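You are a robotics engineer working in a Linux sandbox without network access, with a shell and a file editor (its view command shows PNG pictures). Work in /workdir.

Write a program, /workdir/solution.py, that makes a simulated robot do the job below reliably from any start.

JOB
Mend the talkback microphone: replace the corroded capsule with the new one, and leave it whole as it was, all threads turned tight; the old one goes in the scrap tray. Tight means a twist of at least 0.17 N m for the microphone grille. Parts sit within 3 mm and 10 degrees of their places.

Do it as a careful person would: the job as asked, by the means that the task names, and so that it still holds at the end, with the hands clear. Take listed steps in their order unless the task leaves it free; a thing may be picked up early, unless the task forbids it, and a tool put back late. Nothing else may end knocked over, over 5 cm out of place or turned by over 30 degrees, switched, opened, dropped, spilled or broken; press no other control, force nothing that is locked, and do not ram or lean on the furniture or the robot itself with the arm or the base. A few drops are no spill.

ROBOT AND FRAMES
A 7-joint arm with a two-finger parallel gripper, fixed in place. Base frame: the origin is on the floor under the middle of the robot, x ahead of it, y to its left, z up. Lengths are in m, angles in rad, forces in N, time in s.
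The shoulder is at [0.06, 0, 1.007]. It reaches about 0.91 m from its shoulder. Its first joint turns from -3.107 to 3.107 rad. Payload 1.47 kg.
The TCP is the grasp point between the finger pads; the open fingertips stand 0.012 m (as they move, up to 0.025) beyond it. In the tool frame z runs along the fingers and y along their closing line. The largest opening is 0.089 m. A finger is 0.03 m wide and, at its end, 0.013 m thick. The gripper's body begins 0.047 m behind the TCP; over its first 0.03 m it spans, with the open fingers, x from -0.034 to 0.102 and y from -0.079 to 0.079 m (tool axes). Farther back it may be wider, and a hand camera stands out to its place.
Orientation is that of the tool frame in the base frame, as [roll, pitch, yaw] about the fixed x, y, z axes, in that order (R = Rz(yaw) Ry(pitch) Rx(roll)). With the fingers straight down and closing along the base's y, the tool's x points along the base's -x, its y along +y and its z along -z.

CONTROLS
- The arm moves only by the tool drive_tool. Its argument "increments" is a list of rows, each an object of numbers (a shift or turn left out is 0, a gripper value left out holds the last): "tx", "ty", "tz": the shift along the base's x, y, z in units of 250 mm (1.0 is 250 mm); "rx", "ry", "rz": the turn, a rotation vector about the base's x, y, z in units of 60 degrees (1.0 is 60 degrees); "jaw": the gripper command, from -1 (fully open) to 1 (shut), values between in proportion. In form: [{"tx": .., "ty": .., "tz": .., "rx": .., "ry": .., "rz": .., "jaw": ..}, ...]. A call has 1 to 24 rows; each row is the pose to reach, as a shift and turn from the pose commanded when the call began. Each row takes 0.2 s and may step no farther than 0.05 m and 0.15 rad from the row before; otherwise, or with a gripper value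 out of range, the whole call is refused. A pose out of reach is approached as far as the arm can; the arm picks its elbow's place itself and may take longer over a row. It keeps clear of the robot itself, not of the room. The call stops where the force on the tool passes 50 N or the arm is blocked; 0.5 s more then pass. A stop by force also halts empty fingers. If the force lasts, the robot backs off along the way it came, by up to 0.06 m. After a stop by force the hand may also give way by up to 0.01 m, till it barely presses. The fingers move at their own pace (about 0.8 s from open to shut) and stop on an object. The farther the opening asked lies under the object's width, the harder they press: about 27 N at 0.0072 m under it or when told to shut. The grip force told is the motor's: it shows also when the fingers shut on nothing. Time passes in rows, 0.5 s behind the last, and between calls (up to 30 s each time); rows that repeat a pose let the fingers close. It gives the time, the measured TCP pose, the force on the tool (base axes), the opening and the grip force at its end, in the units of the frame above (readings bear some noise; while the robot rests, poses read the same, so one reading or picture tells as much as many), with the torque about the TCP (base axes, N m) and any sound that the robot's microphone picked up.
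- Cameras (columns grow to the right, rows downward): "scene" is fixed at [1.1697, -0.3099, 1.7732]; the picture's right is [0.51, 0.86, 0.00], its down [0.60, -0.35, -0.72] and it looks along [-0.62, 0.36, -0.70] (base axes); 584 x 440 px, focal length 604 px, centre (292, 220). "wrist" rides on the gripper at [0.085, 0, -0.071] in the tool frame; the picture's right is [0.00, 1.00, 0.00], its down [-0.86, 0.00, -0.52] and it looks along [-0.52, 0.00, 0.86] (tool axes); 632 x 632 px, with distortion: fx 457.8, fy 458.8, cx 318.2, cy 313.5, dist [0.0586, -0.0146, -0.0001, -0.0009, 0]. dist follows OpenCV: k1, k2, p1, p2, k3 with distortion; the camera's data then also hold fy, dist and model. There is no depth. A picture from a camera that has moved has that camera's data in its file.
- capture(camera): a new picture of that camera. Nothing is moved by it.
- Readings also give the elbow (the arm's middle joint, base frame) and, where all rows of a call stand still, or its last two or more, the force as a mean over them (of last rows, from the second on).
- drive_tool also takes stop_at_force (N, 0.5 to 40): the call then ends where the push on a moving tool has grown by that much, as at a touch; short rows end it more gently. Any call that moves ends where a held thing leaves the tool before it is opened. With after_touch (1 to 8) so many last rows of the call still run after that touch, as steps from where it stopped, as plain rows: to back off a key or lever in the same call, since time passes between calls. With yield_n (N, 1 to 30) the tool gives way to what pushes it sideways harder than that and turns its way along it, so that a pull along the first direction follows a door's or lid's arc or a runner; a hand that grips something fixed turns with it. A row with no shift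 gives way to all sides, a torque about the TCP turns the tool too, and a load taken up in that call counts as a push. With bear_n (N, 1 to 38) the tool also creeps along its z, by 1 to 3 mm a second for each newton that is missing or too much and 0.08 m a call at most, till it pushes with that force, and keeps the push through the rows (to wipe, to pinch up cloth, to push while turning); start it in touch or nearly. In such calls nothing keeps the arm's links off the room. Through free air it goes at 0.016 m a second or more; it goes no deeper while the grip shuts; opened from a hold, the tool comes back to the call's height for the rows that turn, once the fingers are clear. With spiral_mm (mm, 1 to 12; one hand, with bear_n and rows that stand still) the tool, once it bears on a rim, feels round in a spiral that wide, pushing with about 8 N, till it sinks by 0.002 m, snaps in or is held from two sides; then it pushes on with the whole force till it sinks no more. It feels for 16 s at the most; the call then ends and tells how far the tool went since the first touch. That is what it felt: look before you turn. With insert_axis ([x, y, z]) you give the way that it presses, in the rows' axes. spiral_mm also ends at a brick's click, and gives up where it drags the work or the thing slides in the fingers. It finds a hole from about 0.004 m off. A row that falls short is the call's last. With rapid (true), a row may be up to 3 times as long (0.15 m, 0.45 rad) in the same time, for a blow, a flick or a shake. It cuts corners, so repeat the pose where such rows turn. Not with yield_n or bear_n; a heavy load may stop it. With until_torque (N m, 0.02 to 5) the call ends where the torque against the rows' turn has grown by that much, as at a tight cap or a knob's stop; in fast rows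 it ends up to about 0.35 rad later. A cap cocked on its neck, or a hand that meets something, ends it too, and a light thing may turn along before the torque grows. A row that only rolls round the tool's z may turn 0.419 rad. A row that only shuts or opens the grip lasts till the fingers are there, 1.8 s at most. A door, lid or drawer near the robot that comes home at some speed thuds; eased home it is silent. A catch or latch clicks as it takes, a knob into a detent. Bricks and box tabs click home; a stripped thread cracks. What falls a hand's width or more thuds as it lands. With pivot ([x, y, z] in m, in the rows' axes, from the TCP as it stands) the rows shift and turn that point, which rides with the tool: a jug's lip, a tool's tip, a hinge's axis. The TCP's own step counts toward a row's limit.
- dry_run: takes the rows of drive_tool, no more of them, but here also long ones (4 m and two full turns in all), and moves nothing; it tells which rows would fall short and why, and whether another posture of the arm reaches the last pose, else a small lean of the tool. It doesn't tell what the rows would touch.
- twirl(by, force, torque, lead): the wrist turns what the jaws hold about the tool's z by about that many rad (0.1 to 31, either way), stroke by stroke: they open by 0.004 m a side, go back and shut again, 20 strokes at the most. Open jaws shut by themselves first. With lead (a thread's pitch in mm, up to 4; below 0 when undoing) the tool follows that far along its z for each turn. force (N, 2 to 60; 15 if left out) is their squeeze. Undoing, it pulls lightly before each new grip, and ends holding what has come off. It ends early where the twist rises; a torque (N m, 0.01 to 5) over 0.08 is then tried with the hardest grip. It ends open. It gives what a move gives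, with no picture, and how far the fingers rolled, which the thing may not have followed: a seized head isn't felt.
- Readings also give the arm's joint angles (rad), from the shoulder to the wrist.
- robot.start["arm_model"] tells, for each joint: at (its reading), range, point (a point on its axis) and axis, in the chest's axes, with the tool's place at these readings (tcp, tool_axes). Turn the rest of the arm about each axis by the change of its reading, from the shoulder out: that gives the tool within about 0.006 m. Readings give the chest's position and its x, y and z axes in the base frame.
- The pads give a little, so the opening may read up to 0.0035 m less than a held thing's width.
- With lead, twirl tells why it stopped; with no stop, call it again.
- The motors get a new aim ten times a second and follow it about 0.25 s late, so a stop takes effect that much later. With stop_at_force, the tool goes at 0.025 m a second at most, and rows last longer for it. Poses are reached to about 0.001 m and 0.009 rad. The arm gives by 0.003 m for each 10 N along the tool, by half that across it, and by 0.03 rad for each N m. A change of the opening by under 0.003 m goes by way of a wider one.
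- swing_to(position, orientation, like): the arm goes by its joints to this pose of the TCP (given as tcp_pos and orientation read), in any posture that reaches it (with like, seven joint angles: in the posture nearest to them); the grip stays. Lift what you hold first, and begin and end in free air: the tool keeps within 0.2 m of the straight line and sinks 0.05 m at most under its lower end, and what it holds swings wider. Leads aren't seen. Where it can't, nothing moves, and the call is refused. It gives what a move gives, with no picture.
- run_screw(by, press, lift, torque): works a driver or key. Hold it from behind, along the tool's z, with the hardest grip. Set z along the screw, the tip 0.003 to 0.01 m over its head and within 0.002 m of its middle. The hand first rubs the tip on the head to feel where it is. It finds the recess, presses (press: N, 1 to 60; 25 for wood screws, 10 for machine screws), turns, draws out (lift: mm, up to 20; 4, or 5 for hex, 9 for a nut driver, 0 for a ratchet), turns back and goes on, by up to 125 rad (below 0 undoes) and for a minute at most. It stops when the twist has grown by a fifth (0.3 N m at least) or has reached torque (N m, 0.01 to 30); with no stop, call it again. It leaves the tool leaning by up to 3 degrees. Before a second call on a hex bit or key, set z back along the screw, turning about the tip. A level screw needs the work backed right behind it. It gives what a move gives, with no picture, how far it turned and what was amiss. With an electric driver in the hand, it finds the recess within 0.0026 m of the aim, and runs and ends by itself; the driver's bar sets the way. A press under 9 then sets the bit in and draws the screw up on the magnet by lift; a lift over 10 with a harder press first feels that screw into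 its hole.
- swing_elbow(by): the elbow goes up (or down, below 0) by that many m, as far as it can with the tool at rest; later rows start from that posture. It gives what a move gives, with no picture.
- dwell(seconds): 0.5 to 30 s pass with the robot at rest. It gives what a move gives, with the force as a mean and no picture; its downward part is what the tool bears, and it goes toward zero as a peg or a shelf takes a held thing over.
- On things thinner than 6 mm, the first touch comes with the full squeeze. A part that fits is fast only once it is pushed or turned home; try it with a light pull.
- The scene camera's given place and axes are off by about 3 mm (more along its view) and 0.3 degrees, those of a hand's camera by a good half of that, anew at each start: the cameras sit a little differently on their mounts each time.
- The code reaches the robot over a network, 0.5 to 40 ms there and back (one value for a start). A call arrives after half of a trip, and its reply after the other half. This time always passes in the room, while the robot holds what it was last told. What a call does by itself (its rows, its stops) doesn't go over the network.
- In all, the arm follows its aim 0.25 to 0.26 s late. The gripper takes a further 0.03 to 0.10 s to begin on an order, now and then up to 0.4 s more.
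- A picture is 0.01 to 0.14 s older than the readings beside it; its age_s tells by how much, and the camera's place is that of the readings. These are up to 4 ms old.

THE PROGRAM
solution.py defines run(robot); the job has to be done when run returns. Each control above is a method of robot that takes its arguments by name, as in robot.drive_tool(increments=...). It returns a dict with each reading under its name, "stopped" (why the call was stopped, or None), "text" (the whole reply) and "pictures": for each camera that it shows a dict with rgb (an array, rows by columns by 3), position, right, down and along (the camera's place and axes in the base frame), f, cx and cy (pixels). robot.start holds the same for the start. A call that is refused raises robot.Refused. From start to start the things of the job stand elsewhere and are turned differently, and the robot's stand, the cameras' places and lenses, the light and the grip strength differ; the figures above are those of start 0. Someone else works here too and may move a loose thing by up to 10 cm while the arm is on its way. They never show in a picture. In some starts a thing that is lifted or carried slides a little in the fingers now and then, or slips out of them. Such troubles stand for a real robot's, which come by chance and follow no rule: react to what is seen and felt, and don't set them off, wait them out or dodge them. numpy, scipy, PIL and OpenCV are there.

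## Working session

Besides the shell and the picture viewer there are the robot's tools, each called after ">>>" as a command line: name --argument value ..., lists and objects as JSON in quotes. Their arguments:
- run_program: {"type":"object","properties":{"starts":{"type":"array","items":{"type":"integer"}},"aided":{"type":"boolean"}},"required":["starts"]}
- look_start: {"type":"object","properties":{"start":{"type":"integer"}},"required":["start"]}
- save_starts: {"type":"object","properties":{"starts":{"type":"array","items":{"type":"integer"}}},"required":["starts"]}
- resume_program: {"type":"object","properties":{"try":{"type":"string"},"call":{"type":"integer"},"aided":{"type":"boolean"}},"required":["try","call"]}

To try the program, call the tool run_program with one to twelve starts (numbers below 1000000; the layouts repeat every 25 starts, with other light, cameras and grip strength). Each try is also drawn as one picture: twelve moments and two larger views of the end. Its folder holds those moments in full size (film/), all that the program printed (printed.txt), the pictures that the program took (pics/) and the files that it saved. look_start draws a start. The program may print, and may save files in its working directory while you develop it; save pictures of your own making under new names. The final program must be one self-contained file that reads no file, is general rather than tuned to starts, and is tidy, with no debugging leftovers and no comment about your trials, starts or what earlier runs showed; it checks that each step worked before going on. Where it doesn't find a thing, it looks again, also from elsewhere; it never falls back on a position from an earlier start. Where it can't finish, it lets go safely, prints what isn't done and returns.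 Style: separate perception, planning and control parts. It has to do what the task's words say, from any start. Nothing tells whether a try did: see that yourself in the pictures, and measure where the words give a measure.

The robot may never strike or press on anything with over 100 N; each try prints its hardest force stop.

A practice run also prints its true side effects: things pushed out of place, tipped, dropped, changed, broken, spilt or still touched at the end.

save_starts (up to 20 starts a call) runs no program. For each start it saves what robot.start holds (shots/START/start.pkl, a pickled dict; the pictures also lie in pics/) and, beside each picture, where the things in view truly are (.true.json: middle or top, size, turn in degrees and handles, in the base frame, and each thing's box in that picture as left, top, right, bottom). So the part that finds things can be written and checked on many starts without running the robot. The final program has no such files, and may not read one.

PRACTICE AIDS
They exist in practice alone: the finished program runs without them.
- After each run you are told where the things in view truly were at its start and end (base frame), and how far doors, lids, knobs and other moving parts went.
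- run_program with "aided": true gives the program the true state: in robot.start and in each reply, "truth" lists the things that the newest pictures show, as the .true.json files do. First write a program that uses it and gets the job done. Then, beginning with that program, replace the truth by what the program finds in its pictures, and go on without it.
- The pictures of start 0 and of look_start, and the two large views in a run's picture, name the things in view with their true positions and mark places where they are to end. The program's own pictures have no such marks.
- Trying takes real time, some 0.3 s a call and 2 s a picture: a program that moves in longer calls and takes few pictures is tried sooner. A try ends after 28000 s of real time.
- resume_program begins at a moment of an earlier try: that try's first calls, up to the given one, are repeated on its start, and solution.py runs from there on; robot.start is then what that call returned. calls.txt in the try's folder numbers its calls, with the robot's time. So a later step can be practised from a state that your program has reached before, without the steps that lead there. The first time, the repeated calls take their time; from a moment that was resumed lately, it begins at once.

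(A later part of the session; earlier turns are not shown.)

View /workdir/dev/scene0.png

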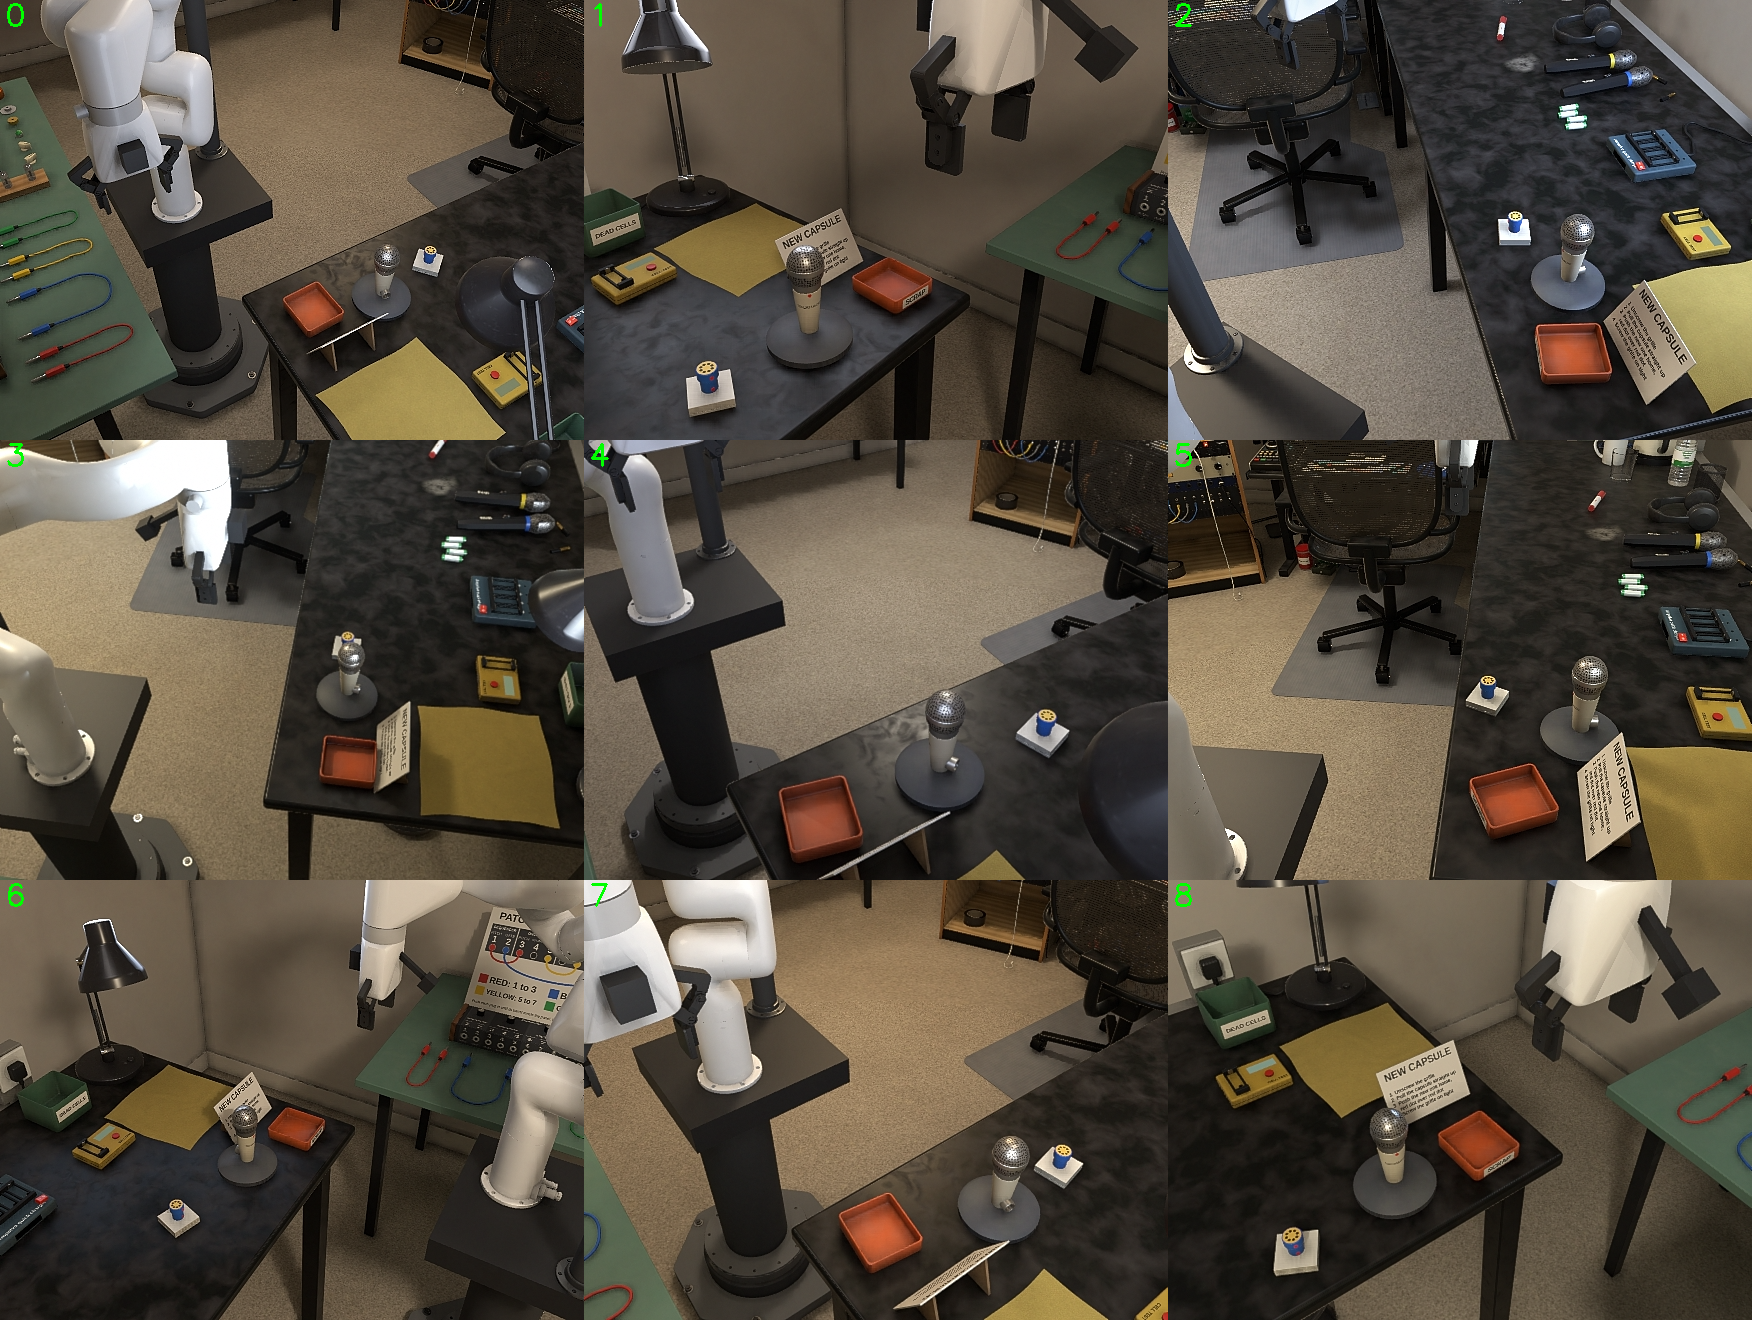

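View /workdir/dev/scene1.png

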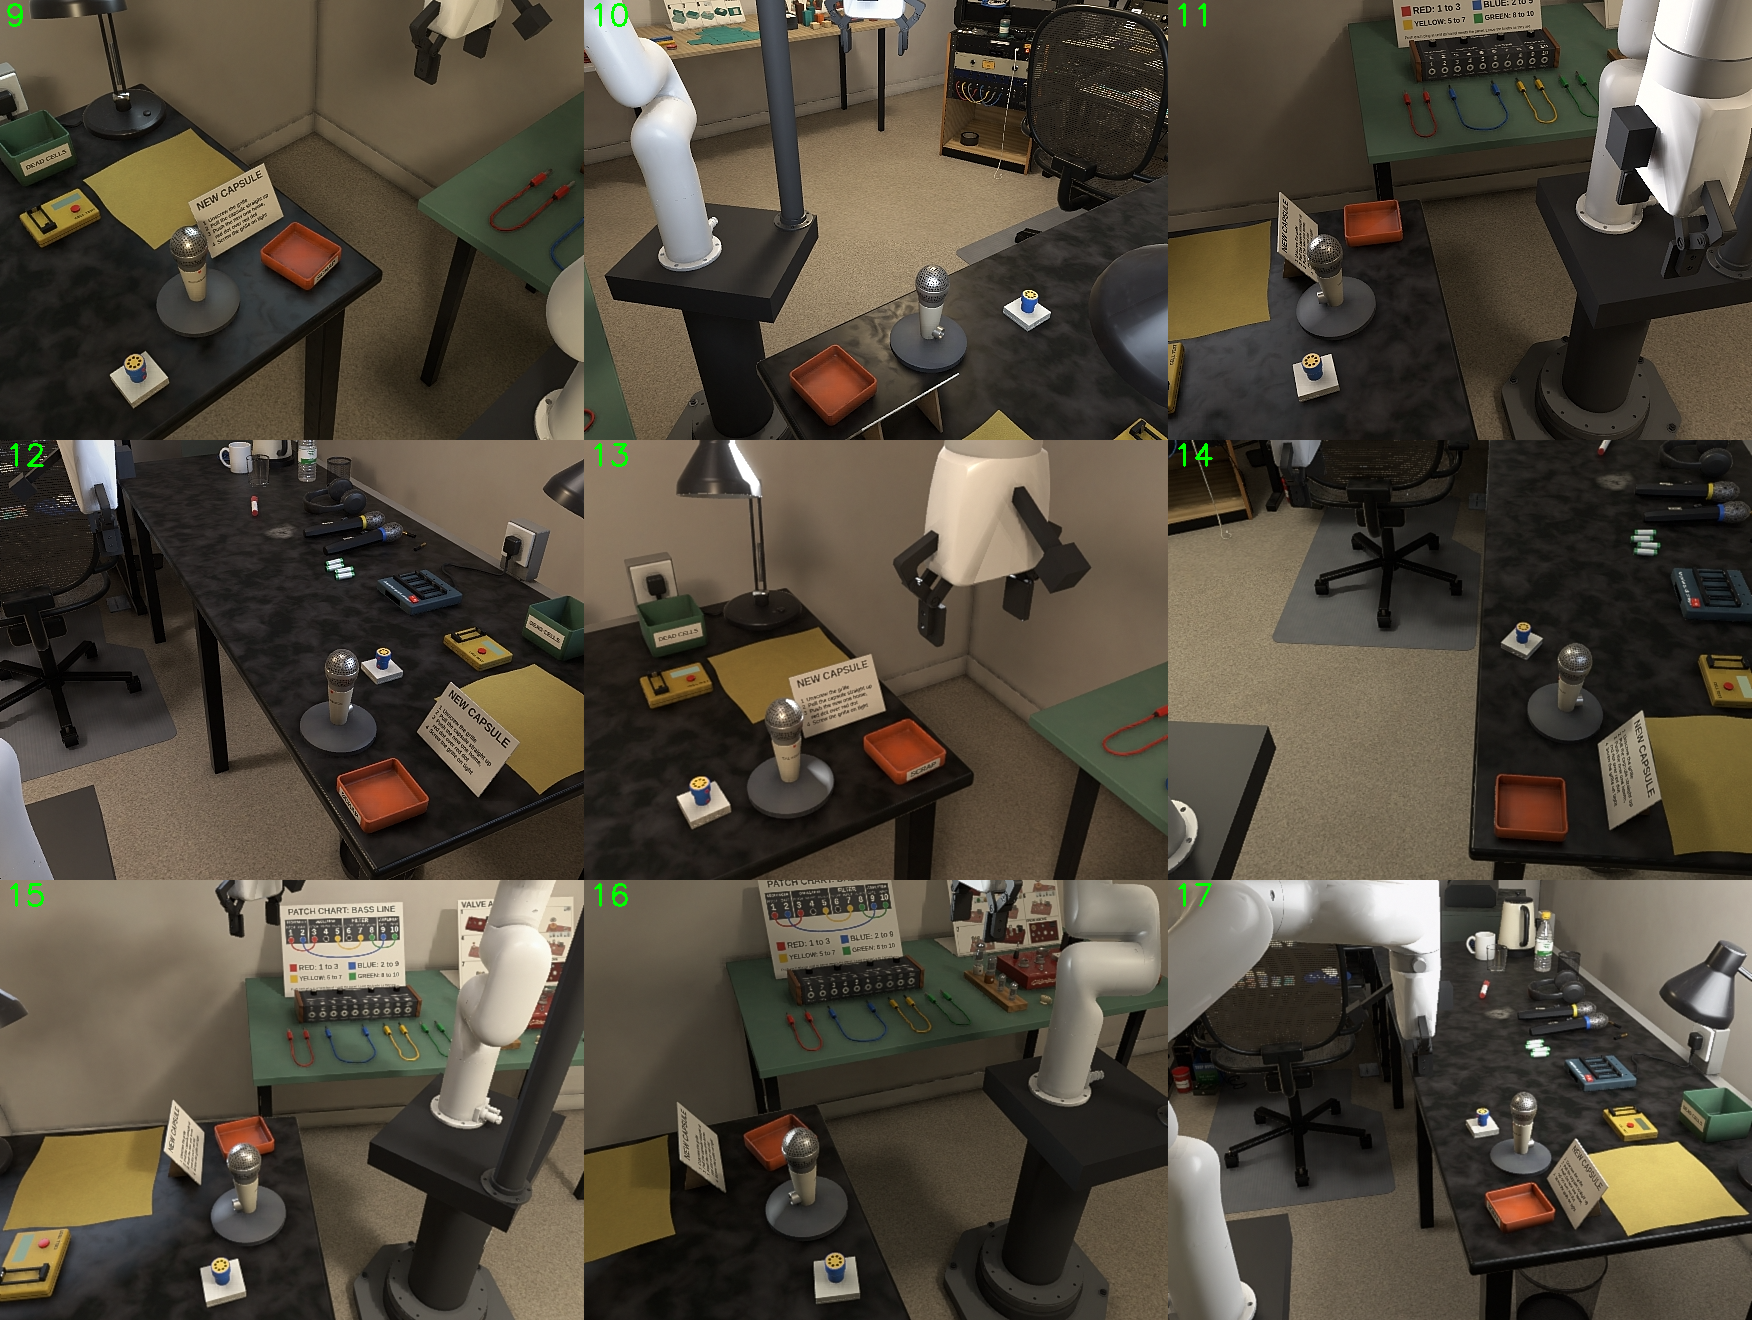

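View /workdir/dev/scene2.png

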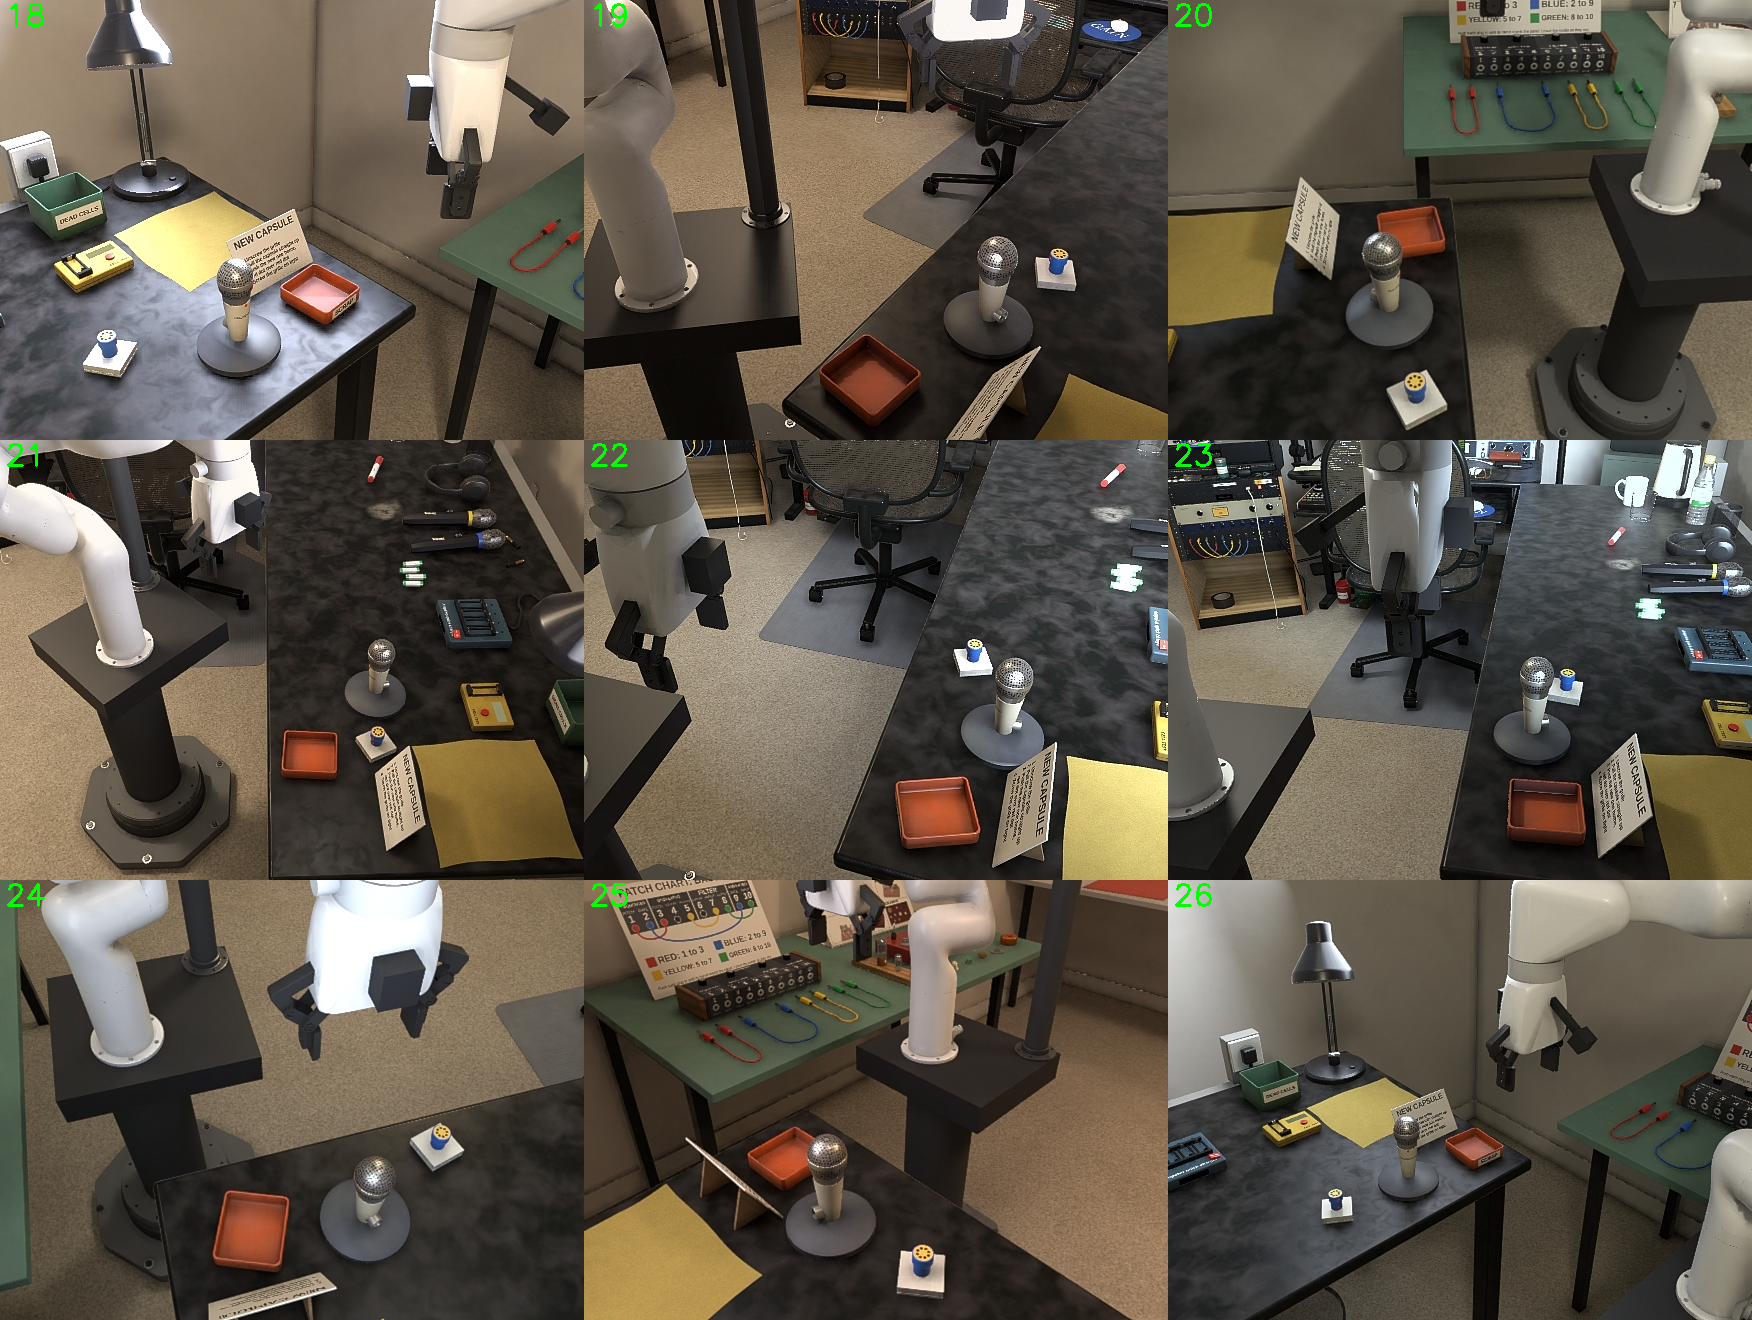

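View /workdir/dev/wrists.png

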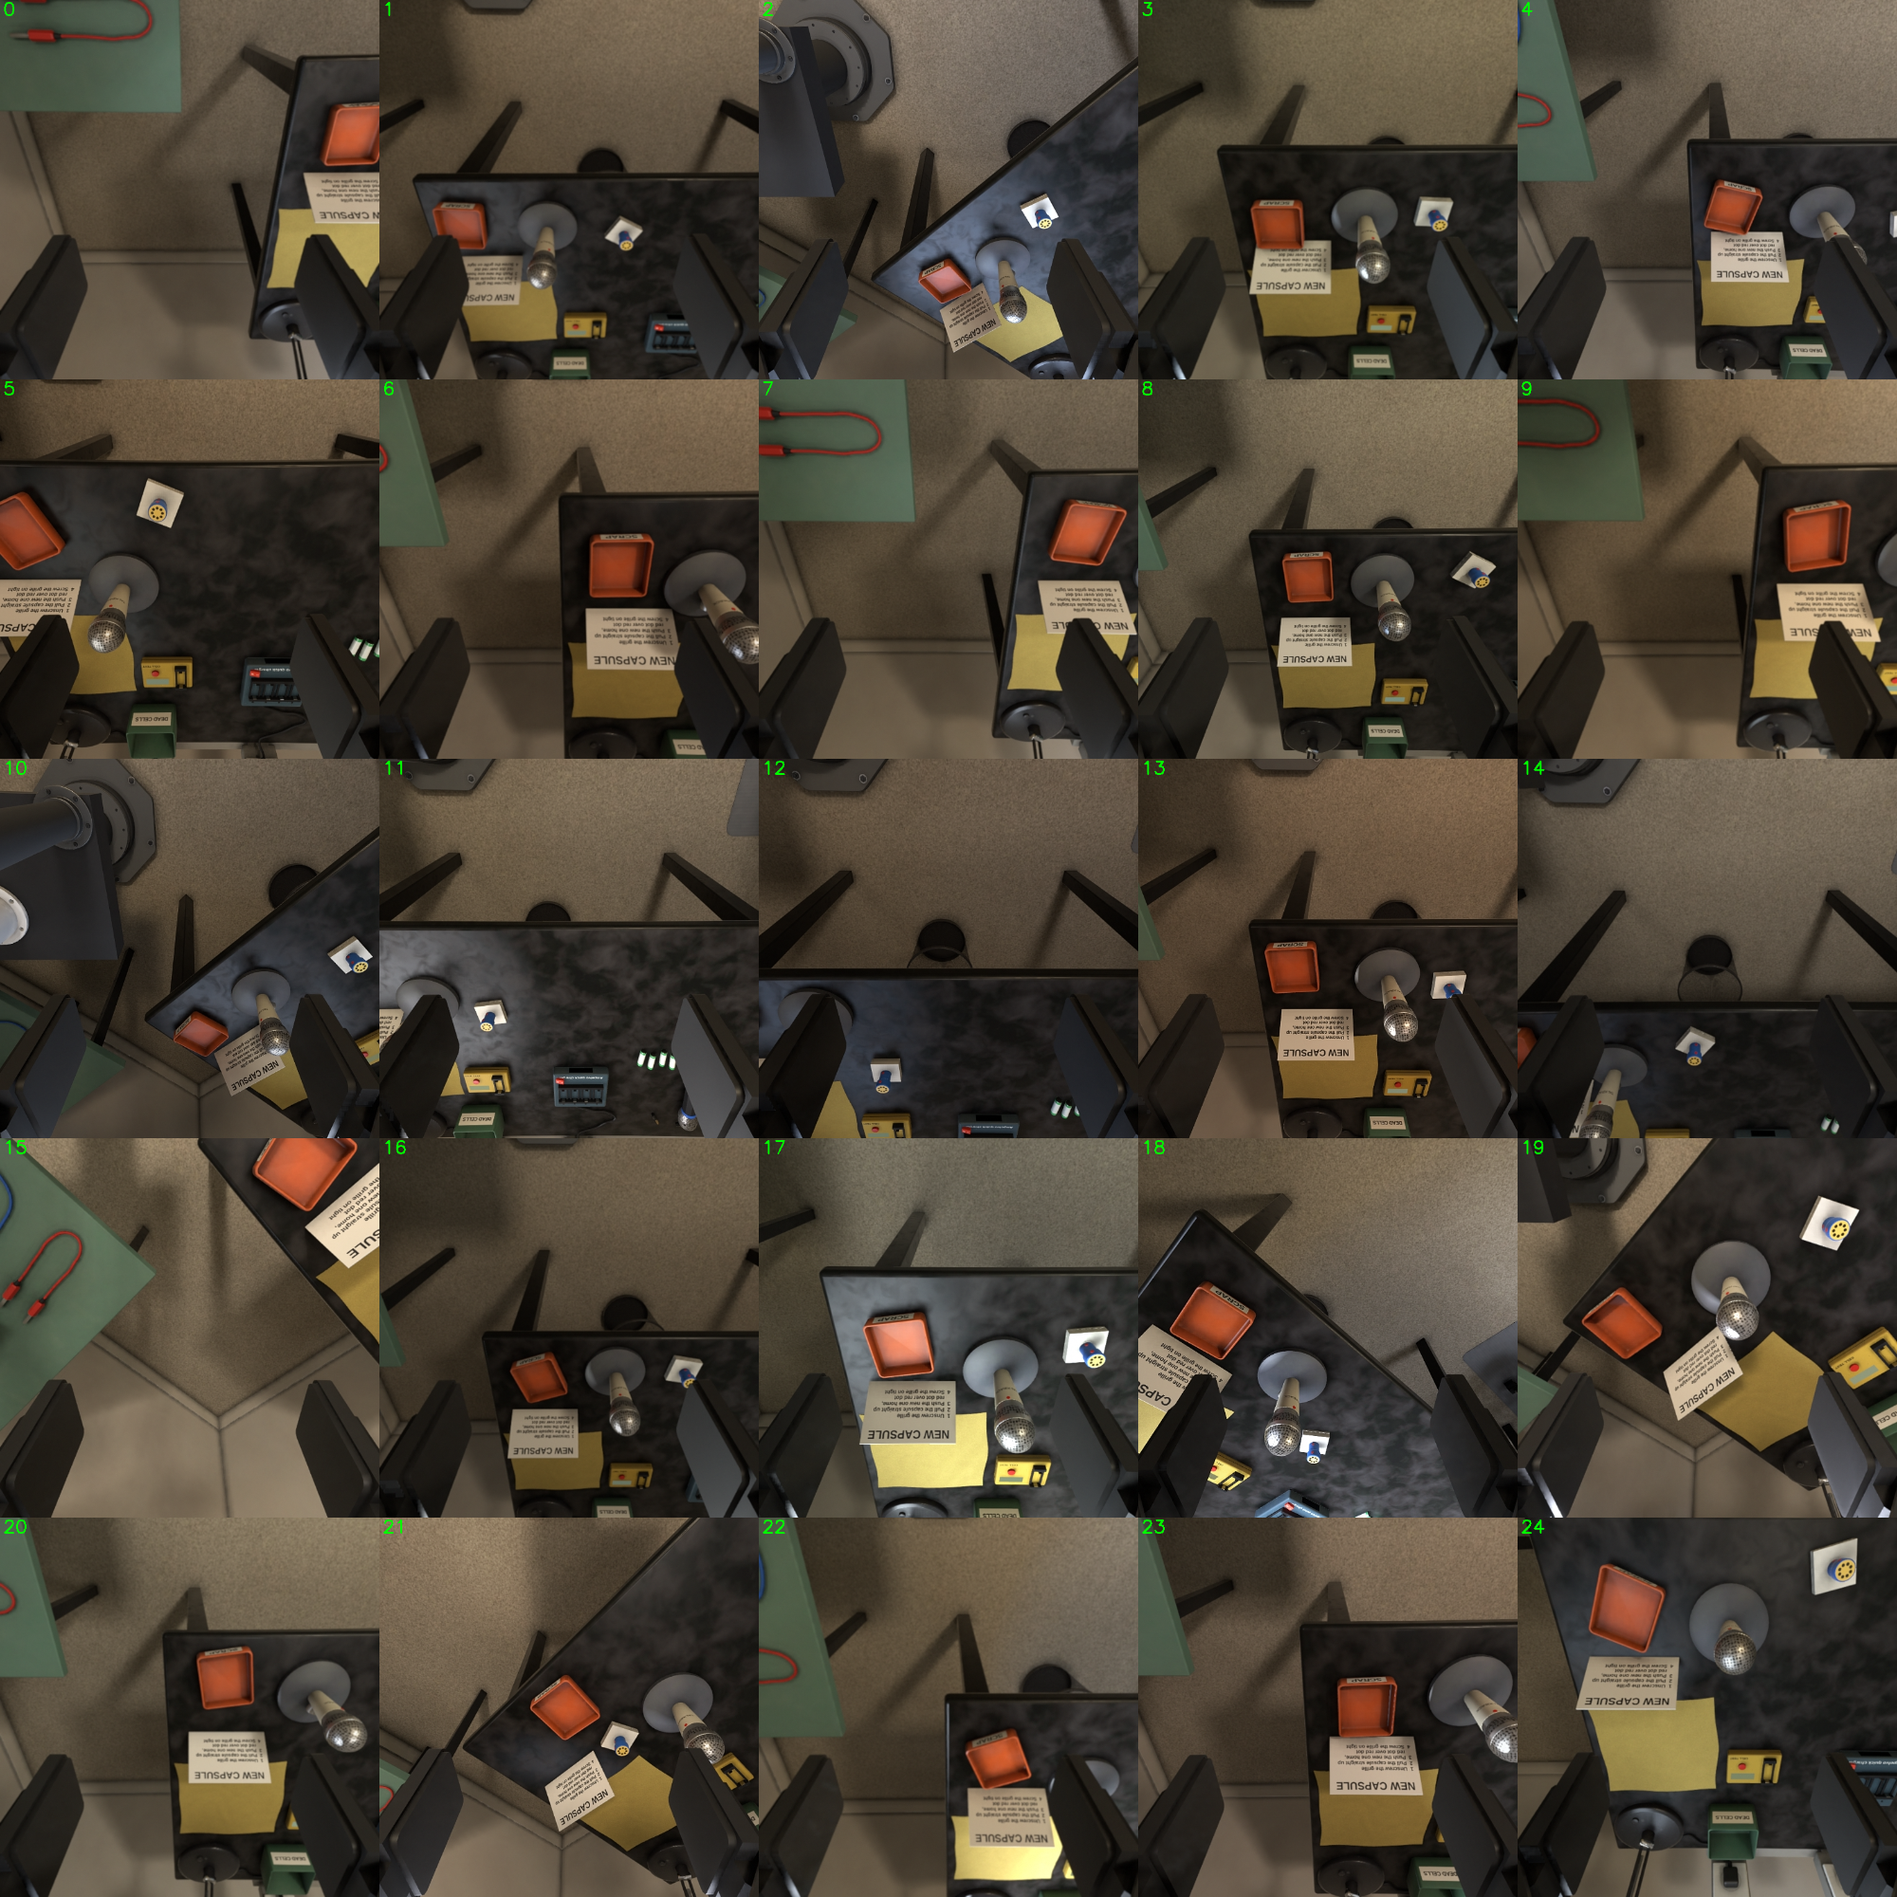

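```bash
cd /workdir; cat > dev/base.py <<'E'
import numpy as np, cv2, pickle
from scipy.spatial.transform import Rotation as Rot

def down(heading, lean=0.0):
    """fingers down, the camera looks along heading; lean>0 tips the fingers forward"""
    return (Rot.from_euler('z', heading) * Rot.from_euler('y', -lean) * Rot.from_matrix(np.diag([-1.,1,-1])))

class Arm:
    def __init__(s, robot):
        s.robot=robot; s.last=robot.start; s.jaw=None
    @property
    def pos(s): return np.array(s.last['tcp_pos'])
    @property
    def rot(s): return Rot.from_euler('xyz', s.last['orientation'])
    def log(s, tag):
        r=s.last
        print(tag, '|', ' '.join(r['text'].split('\n')[:0]), 't',r['time'], 'p',r['tcp_pos'],'o',r['orientation'],'F',r['force'],'T',r['wrist_torque'],'w',r['gripper_width'],'g',r['grip_force'],'j7',r['joint angles'][6],'stop',r['stopped'])
        ex=[l for l in r['text'].split('\n') if l.split(':')[0] not in ('time','tcp_pos','orientation','force','wrist_torque','gripper_width','grip_force','joint angles','elbow','chest position','chest axes')]
        if ex: print('      ',ex)
    def rows(s, d, rv, step=0.04, turn=0.14, jaw=None):
        n=max(1,int(np.ceil(max(np.linalg.norm(d)/step, np.linalg.norm(rv)/turn))))
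        out=[]
        for i in range(1,n+1):
            a=np.asarray(d)*i/n/0.25; b=np.asarray(rv)*i/n/(np.pi/3)
            r=dict(zip(('tx','ty','tz','rx','ry','rz'),map(float,[*a,*b])))
            if jaw is not None: r['jaw']=jaw
            out.append(r)
        return out
    def shift(s,d,rv=(0,0,0),step=0.04,turn=0.14,jaw=None,hold=0,**kw):
        d=np.asarray(d,float); rv=np.asarray(rv,float)
        n=len(s.rows(d,rv,step,turn))
        k=int(np.ceil(n/(24-hold)))
        for i in range(k):
            rows=s.rows(d/k,rv/k,step,turn,jaw)
            if i==k-1: rows+= [rows[-1]]*hold
            s.last=s.robot.drive_tool(increments=rows,**kw)
            if s.last['stopped']: break
        return s.last
    def goto(s,p,R=None,**kw):
        rv=np.zeros(3) if R is None else (R*s.rot.inv()).as_rotvec()
        return s.shift(np.asarray(p)-s.pos,rv,**kw)
    def fine(s,p,R=None):
        s.goto(p,R); s.goto(p,R)
    def grip(s,jaw):
        s.last=s.robot.drive_tool(increments=[{'jaw':jaw}]); return s.last
    def call(s,name,**kw):
        s.last=getattr(s.robot,name)(**kw); return s.last
    def snap(s,cam='wrist'):
        s.last=s.robot.capture(camera=cam); return s.last['pictures'][cam]
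def thing(r,name):
    t=r['truth']
    if isinstance(t,dict): t=t.get('things',t)
    for x in t:
        if x['name'].startswith(name): return x
E
cat dev/base.py > solution.py; cat >> solution.py <<'E'
def run(robot):
    a=Arm(robot)
    print(robot.start['truth'])
    m=np.array(thing(robot.start,'microphone grille')['centre']); c=np.array(thing(robot.start,'new caps')['centre'])
    h=np.arctan2(m[1],m[0]-0.06)
    a.goto([m[0],m[1],1.05],down(h)); a.log('over'); print(a.last['pictures'].keys())
    a.snap(); a.log('snap')
    a.goto([m[0],m[1],0.95],down(h)); a.log('over'); a.snap()
    u=np.array([np.cos(h),np.sin(h),0])
    a.goto(m-0.08*u+[0,0,0.03],down(h,0.0)); a.log('side'); a.snap()
    a.goto(m-0.06*u+[0,0,0.0],down(h,0.5)); a.log('side'); a.snap()
    a.goto(m-0.08*u+[0,0,0.08],down(h,0.0));
    a.goto([c[0],c[1],0.97],down(h)); a.log('over'); a.snap()
    a.goto([c[0],c[1],0.84],down(h)); a.log('over'); a.snap()
    a.goto([c[0],c[1],0.80],down(h)); a.log('over'); a.snap(); a.snap('scene')
    print(a.last['truth'])
    a.goto([c[0],c[1],0.97],down(h));
E
```

```text
(no output)
```

>>> run_program --starts '[1]' --aided true

```text
start 1: the program crashed; ended at 3 s after 2 calls; force stops 0; side effects: none; picture: runs/004_start1/film.png
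truly, at the start (base frame, m): talkback microphone middle [0.622, 0.204, 0.812], turned -122.0 degrees; new capsule middle [0.636, 0.364, 0.786], turned -101.0 degrees; microphone grille middle [0.622, 0.204, 0.884], turned -122.0 degrees; talk scrap top [0.613, 0.032, 0.764], turned -93.0 degrees
truly, at the end (base frame, m): talkback microphone middle [0.622, 0.204, 0.812], turned -122.0 degrees; new capsule middle [0.636, 0.364, 0.786], turned -101.0 degrees; microphone grille middle [0.622, 0.204, 0.884], turned -122.0 degrees; talk scrap top [0.613, 0.032, 0.764], turned -93.0 degrees; white capsule block middle [0.636, 0.364, 0.767], turned -121.0 degrees; scrap tray middle [0.613, 0.032, 0.773], turned -93.0 degrees; spring contact middle [0.925, 0.32, 0.787], slid to -0.0 (shut 0.0, open 0.003); tester key middle [0.938, 0.265, 0.782], slid to -0.0 (shut 0.0, open 0.002); duster middle [0.912, 0.092, 0.76]; battery tester middle [0.95, 0.29, 0.775], turned 0.0 degrees
truly, parts that move: tester key slides from 0 (shut) to 2 (open) mm: -0 at the start, -0 to -0 on the way, -0 at the end; spring contact slides from 0 (shut) to 3 (open) mm: -0 at the start, -0 to -0 on the way, -0 at the end
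[{'name': 'talkback microphone', 'centre': [0.622, 0.204, 0.812], 'size': [0.124, 0.124, 0.105], 'yaw': -122.0, 'tilt': 0, 'foot_top_z': [0.76, 0.865]}, {'name': 'new capsule', 'centre': [0.636, 0.364, 0.786], 'size': [0.027, 0.027, 0.041], 'yaw': -101.0, 'tilt': 0, 'foot_top_z': [0.766, 0.807]}, {'name': 'microphone grille', 'centre': [0.622, 0.204, 0.884], 'size': [0.05, 0.05, 0.06], 'yaw': -122.0, 'tilt': 0, 'foot_top_z': [0.854, 0.915]}, {'name': 'talk scrap', 'top': [0.613, 0.032, 0.764], 'size': [0.084, 0.094], 'yaw': -93.0}]
over |  t 2.9 p [0.6209, 0.205, 1.0516] o [-3.14, 0.0, -2.791] F [-0.5, -0.6, -0.6] T [0.02, -0.03, -0.02] w 0.0889 g 0.1 j7 -3.067 stop None
       ["joints allow a turn about the tool's z of: [6.283, 0.0]"]
dict_keys([])
Traceback (most recent call last):
  File "solution.py", line 61, in run
    a.snap(); a.log('snap')
              ~~~~~^^^^^^^^
  File "solution.py", line 17, in log
    print(tag, '|', ' '.join(r['text'].split('\n')[:0]), 't',r['time'], 'p',r['tcp_pos'],'o',r['orientation'],'F',r['force'],'T',r['wrist_torque'],'w',r['gripper_width'],'g',r['grip_force'],'j7',r['joint angles'][6],'stop',r['stopped'])
                                                             ~^^^^^^^^
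KeyError: 'time'
```

```bash
cd /workdir; sed -i "s/s.last=s.robot.capture(camera=cam); return s.last\['pictures'\]\[cam\]/s.cap=s.robot.capture(camera=cam); return s.cap['pictures'][cam]/" dev/base.py
cat dev/base.py > solution.py; cat >> solution.py <<'E'
def run(robot):
    a=Arm(robot)
    m=np.array(thing(robot.start,'microphone grille')['centre']); c=np.array(thing(robot.start,'new caps')['centre'])
    h=np.radians(-25)
    a.goto([m[0],m[1],1.05],down(h)); a.log('over')
    a.snap(); print({k:v for k,v in a.cap.items() if k!='pictures'})
    a.goto([m[0],m[1],0.95],down(h)); a.log('over'); a.snap()
    u=np.array([np.cos(h),np.sin(h),0])
    a.goto(m-0.08*u+[0,0,0.06],down(h,0.0)); a.log('side'); a.snap()
    a.goto(m-0.06*u+[0,0,0.0],down(h,0.5)); a.log('side'); a.snap()
    a.goto(m-0.08*u+[0,0,0.08],down(h,0.0));
    a.goto([c[0],c[1],0.97],down(h)); a.log('over'); a.snap()
    a.goto([c[0],c[1],0.84],down(h)); a.log('over'); a.snap()
    a.goto([c[0],c[1],0.80],down(h)); a.log('over'); a.snap(); a.snap('scene')
    a.goto([c[0],c[1],0.97],down(h));
E
```

```text
(no output)
```

>>> run_program --starts '[1]' --aided true

```text
start 1: the program ran to its end; ended at 14 s after 17 calls; force stops 0; side effects: none; picture: runs/005_start1/film.png
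truly, at the start (base frame, m): talkback microphone middle [0.622, 0.204, 0.812], turned -122.0 degrees; new capsule middle [0.636, 0.364, 0.786], turned -101.0 degrees; microphone grille middle [0.622, 0.204, 0.884], turned -122.0 degrees; talk scrap top [0.613, 0.032, 0.764], turned -93.0 degrees
truly, at the end (base frame, m): talkback microphone middle [0.622, 0.204, 0.812], turned -122.0 degrees; new capsule middle [0.636, 0.364, 0.786], turned -101.0 degrees; microphone grille middle [0.622, 0.204, 0.884], turned -122.0 degrees; talk scrap top [0.613, 0.032, 0.764], turned -93.0 degrees; white capsule block middle [0.636, 0.364, 0.767], turned -121.0 degrees; spring contact middle [0.925, 0.32, 0.787], slid to -0.0 (shut 0.0, open 0.003); charger switch middle [0.928, 0.478, 0.789], turned to -12.0 degrees (shut -12.0, open 12.0); tester key middle [0.938, 0.265, 0.782], slid to -0.0 (shut 0.0, open 0.002); battery tester middle [0.95, 0.29, 0.775], turned 0.0 degrees; spring contact middle [0.955, 0.485, 0.793], slid to -0.0 (shut 0.0, open 0.003); scrap tray middle [0.613, 0.032, 0.773], turned -93.0 degrees; battery charger middle [0.98, 0.53, 0.778], turned 0.0 degrees; duster middle [0.912, 0.092, 0.76]
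truly, parts that move: tester key slides from 0 (shut) to 2 (open) mm: -0 at the start, -0 to -0 on the way, -0 at the end; spring contact slides from 0 (shut) to 3 (open) mm: -0 at the start, -0 to -0 on the way, -0 at the end; charger switch turns from -12 (shut) to 12 (open) degrees: -12 at the start, -12 to -12 on the way, -12 at the end
027, 0.027, 0.041], 'yaw': -101.0, 'tilt': 0, 'foot_top_z': [0.766, 0.807]}, {'name': 'microphone grille', 'centre': [0.622, 0.204, 0.884], 'size': [0.05, 0.05, 0.06], 'yaw': -122.0, 'tilt': 0, 'foot_top_z': [0.854, 0.915]}, {'name': 'talk scrap', 'top': [0.613, 0.032, 0.764], 'size': [0.084, 0.094], 'yaw': -93.0}, {'name': 'white capsule block', 'centre': [0.636, 0.364, 0.767], 'size': [0.056, 0.056, 0.014], 'yaw': -121.0, 'tilt': 0, 'foot_top_z': [0.76, 0.774]}, {'name': 'scrap tray', 'centre': [0.613, 0.032, 0.773], 'size': [0.09, 0.1, 0.026], 'yaw': -93.0, 'tilt': 0, 'foot_top_z': [0.76, 0.786]}, {'name': 'spring contact', 'centre': [0.925, 0.32, 0.787], 'moves': 'slides', 'axis': [-1.0, 0.0, 0.0], 'now': -0.0, 'shut_open': [0.0, 0.003]}, {'name': 'tester key', 'centre': [0.938, 0.265, 0.782], 'handles': [[0.938, 0.265, 0.785]], 'moves': 'slides', 'axis': [0.0, 0.0, -1.0], 'now': -0.0, 'shut_open': [0.0, 0.002]}, {'name': 'duster', 'centre': [0.912, 0.092, 0.76], 'corners': [[1.026, 0.213, 0.761], [0.787, 0.205, 0.761], [0.793, -0.037, 0.761], [1.032, -0.029, 0.761]], 'top_z': 0.762}, {'name': 'battery tester', 'centre': [0.95, 0.29, 0.775], 'size': [0.08, 0.11, 0.031], 'yaw': 0.0, 'tilt': 0, 'foot_top_z': [0.76, 0.791]}]}
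over |  t 3.3 p [0.6226, 0.2037, 0.9508] o [3.14, 0.0, 2.707] F [-0.6, 0.1, 1.0] T [0.0, -0.05, 0.0] w 0.0889 g 0.0 j7 -2.429 stop None
       ["joints allow a turn about the tool's z of: [5.934, -0.698]"]
side |  t 4.4 p [0.5491, 0.2368, 0.9419] o [3.14, 0.002, 2.704] F [0.4, 0.2, -0.6] T [-0.01, -0.04, 0.0] w 0.0889 g 0.1 j7 -2.293 stop None
       ["joints allow a turn about the tool's z of: [5.934, -0.698]"]
side |  t 6.0 p [0.5666, 0.2304, 0.8836] o [3.136, 0.501, 2.702] F [0.0, -0.4, -0.3] T [0.02, 0.03, 0.01] w 0.0889 g 0.0 j7 -1.688 stop None
       ["joints allow a turn about the tool's z of: [5.934, -1.396]"]
over |  t 9.6 p [0.6355, 0.3629, 0.9692] o [3.141, 0.0, 2.704] F [0.5, -0.1, 0.0] T [0.0, 0.02, -0.01] w 0.0889 g 0.1 j7 -2.183 stop None
       ["joints allow a turn about the tool's z of: [5.411, -0.873]"]
over |  t 11.7 p [0.637, 0.3643, 0.8395] o [3.141, 0.0, 2.704] F [0.2, 0.9, -0.5] T [-0.02, -0.01, -0.01] w 0.0889 g 0.1 j7 -2.21 stop None
       ["joints allow a turn about the tool's z of: [5.585, -1.047]"]
over |  t 12.6 p [0.6352, 0.364, 0.7996] o [-3.14, 0.0, 2.704] F [0.2, 0.5, -0.1] T [-0.02, 0.0, -0.01] w 0.0889 g 0.0 j7 -2.21 stop None
       ["joints allow a turn about the tool's z of: [5.585, -1.047]"]
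```

```bash
cd /workdir; ls runs/005_start1 runs/005_start1/pics; cat runs/005_start1/calls.txt | cut -c1-200; cat > dev/sheet.py <<'E'
import sys, glob, cv2, numpy as np
# sheet.py out cols size files...
out=sys.argv[1]; cols=int(sys.argv[2]); sz=int(sys.argv[3]); fs=sys.argv[4:]
ims=[]
for f in fs:
    a=cv2.imread(f); h,w=a.shape[:2]; k=sz/max(h,w); a=cv2.resize(a,None,fx=k,fy=k,interpolation=cv2.INTER_AREA if k<1 else cv2.INTER_CUBIC)
    b=np.zeros((sz,sz,3),np.uint8); b[:a.shape[0],:a.shape[1]]=a[:sz,:sz]; cv2.putText(b,f.split('/')[1][:14]+' '+f.split('/')[-1][:9],(3,14),0,0.45,(0,255,0),1); ims.append(b)
while len(ims)%cols: ims.append(np.zeros_like(ims[0]))
cv2.imwrite(out,np.vstack([np.hstack(ims[i:i+cols]) for i in range(0,len(ims),cols)]))
E
python3 dev/sheet.py dev/s.png 3 632 $(ls runs/005_start1/pics/*wrist.png | tail -6)
```

```text
runs/005_start1:
calls.txt
film
film.png
pics
printed.txt
solution.py

runs/005_start1/pics:
000_scene.json
000_scene.png
000_wrist.json
000_wrist.png
002_wrist.json
002_wrist.png
004_wrist.json
004_wrist.png
006_wrist.json
006_wrist.png
009_wrist.json
009_wrist.png
012_wrist.json
012_wrist.png
015_wrist.json
015_wrist.png
017_wrist.json
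017_wrist.png
018_scene.json
018_scene.png
1 2.2 s drive_tool
2 2.2 s capture
3 3.3 s drive_tool
4 3.3 s capture
5 4.4 s drive_tool
6 4.4 s capture
7 6.0 s drive_tool
8 6.0 s capture
9 7.6 s drive_tool
10 9.6 s drive_tool
11 9.6 s capture
12 11.7 s drive_tool
13 11.7 s capture
14 12.6 s drive_tool
15 12.6 s capture
16 12.7 s capture
17 14.2 s drive_tool
```

View /workdir/dev/s.png

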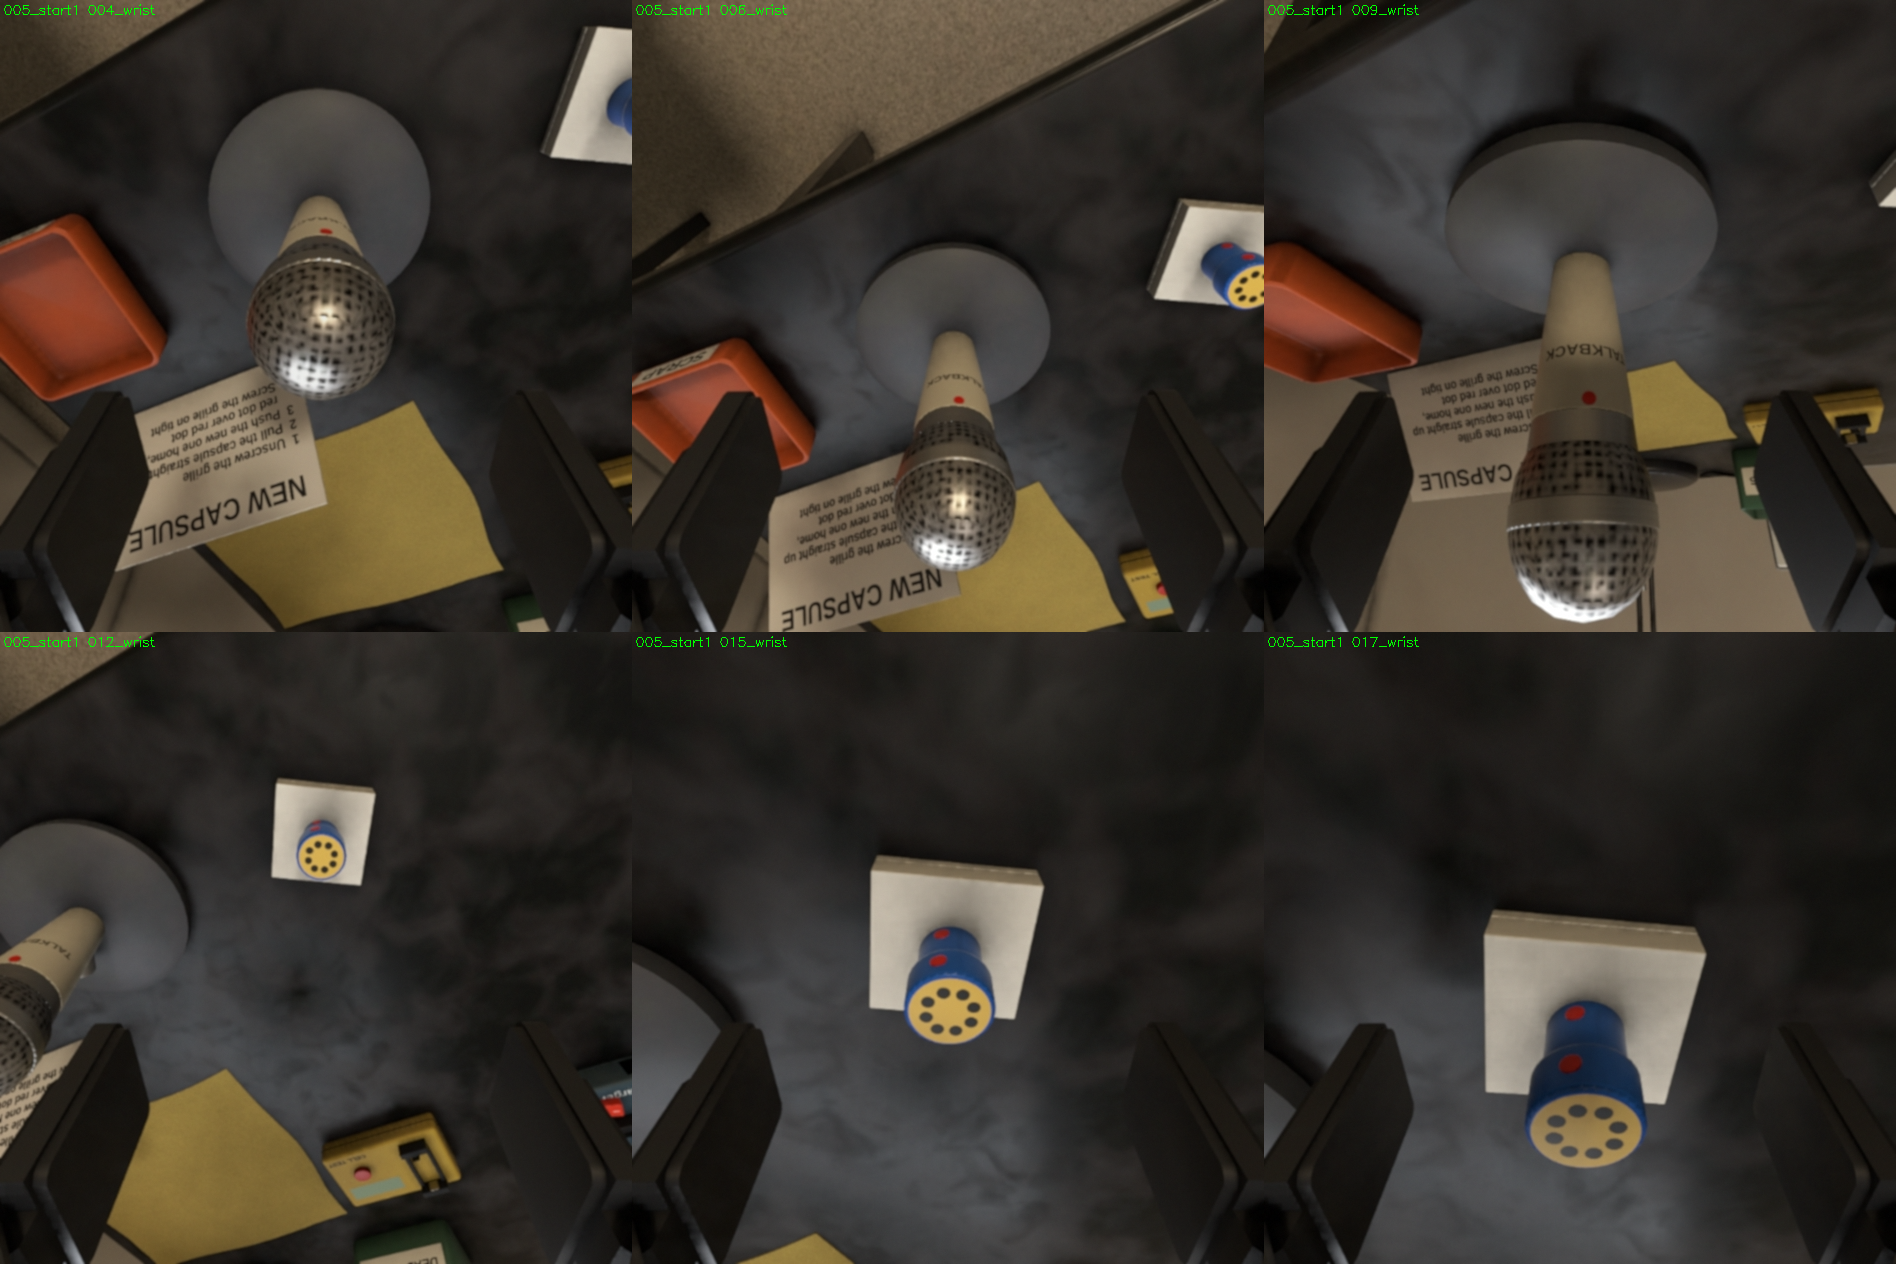

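```bash
cd /workdir; cat dev/base.py > solution.py; cat >> solution.py <<'E'
def run(robot):
    a=Arm(robot)
    m=np.array(thing(robot.start,'microphone grille')['centre']); c=np.array(thing(robot.start,'new caps')['centre'])
    h=np.radians(-32)
    a.goto([m[0],m[1],0.96],down(h)); a.log('over')
    a.fine([m[0],m[1],0.895],down(h)); a.log('at'); a.snap()
    a.grip(-0.3); a.log('pre')
    a.grip(-0.03); a.log('grip'); a.snap(); a.snap('scene')
    for i in range(6):
        a.call('twirl',by=-4.0,force=20,lead=-1.0); a.log('twirl'); a.snap()
        print([ (t['name'],t.get('centre'),t.get('yaw')) for t in a.cap['truth'] if 'micro' in t['name'] or 'caps' in t['name']])
        if a.last['grip_force']>3: break
    a.shift([0,0,0.07],step=0.005); a.log('up'); a.snap(); a.snap('scene')
    print(a.cap['truth'])
E
```

```text
(no output)
```

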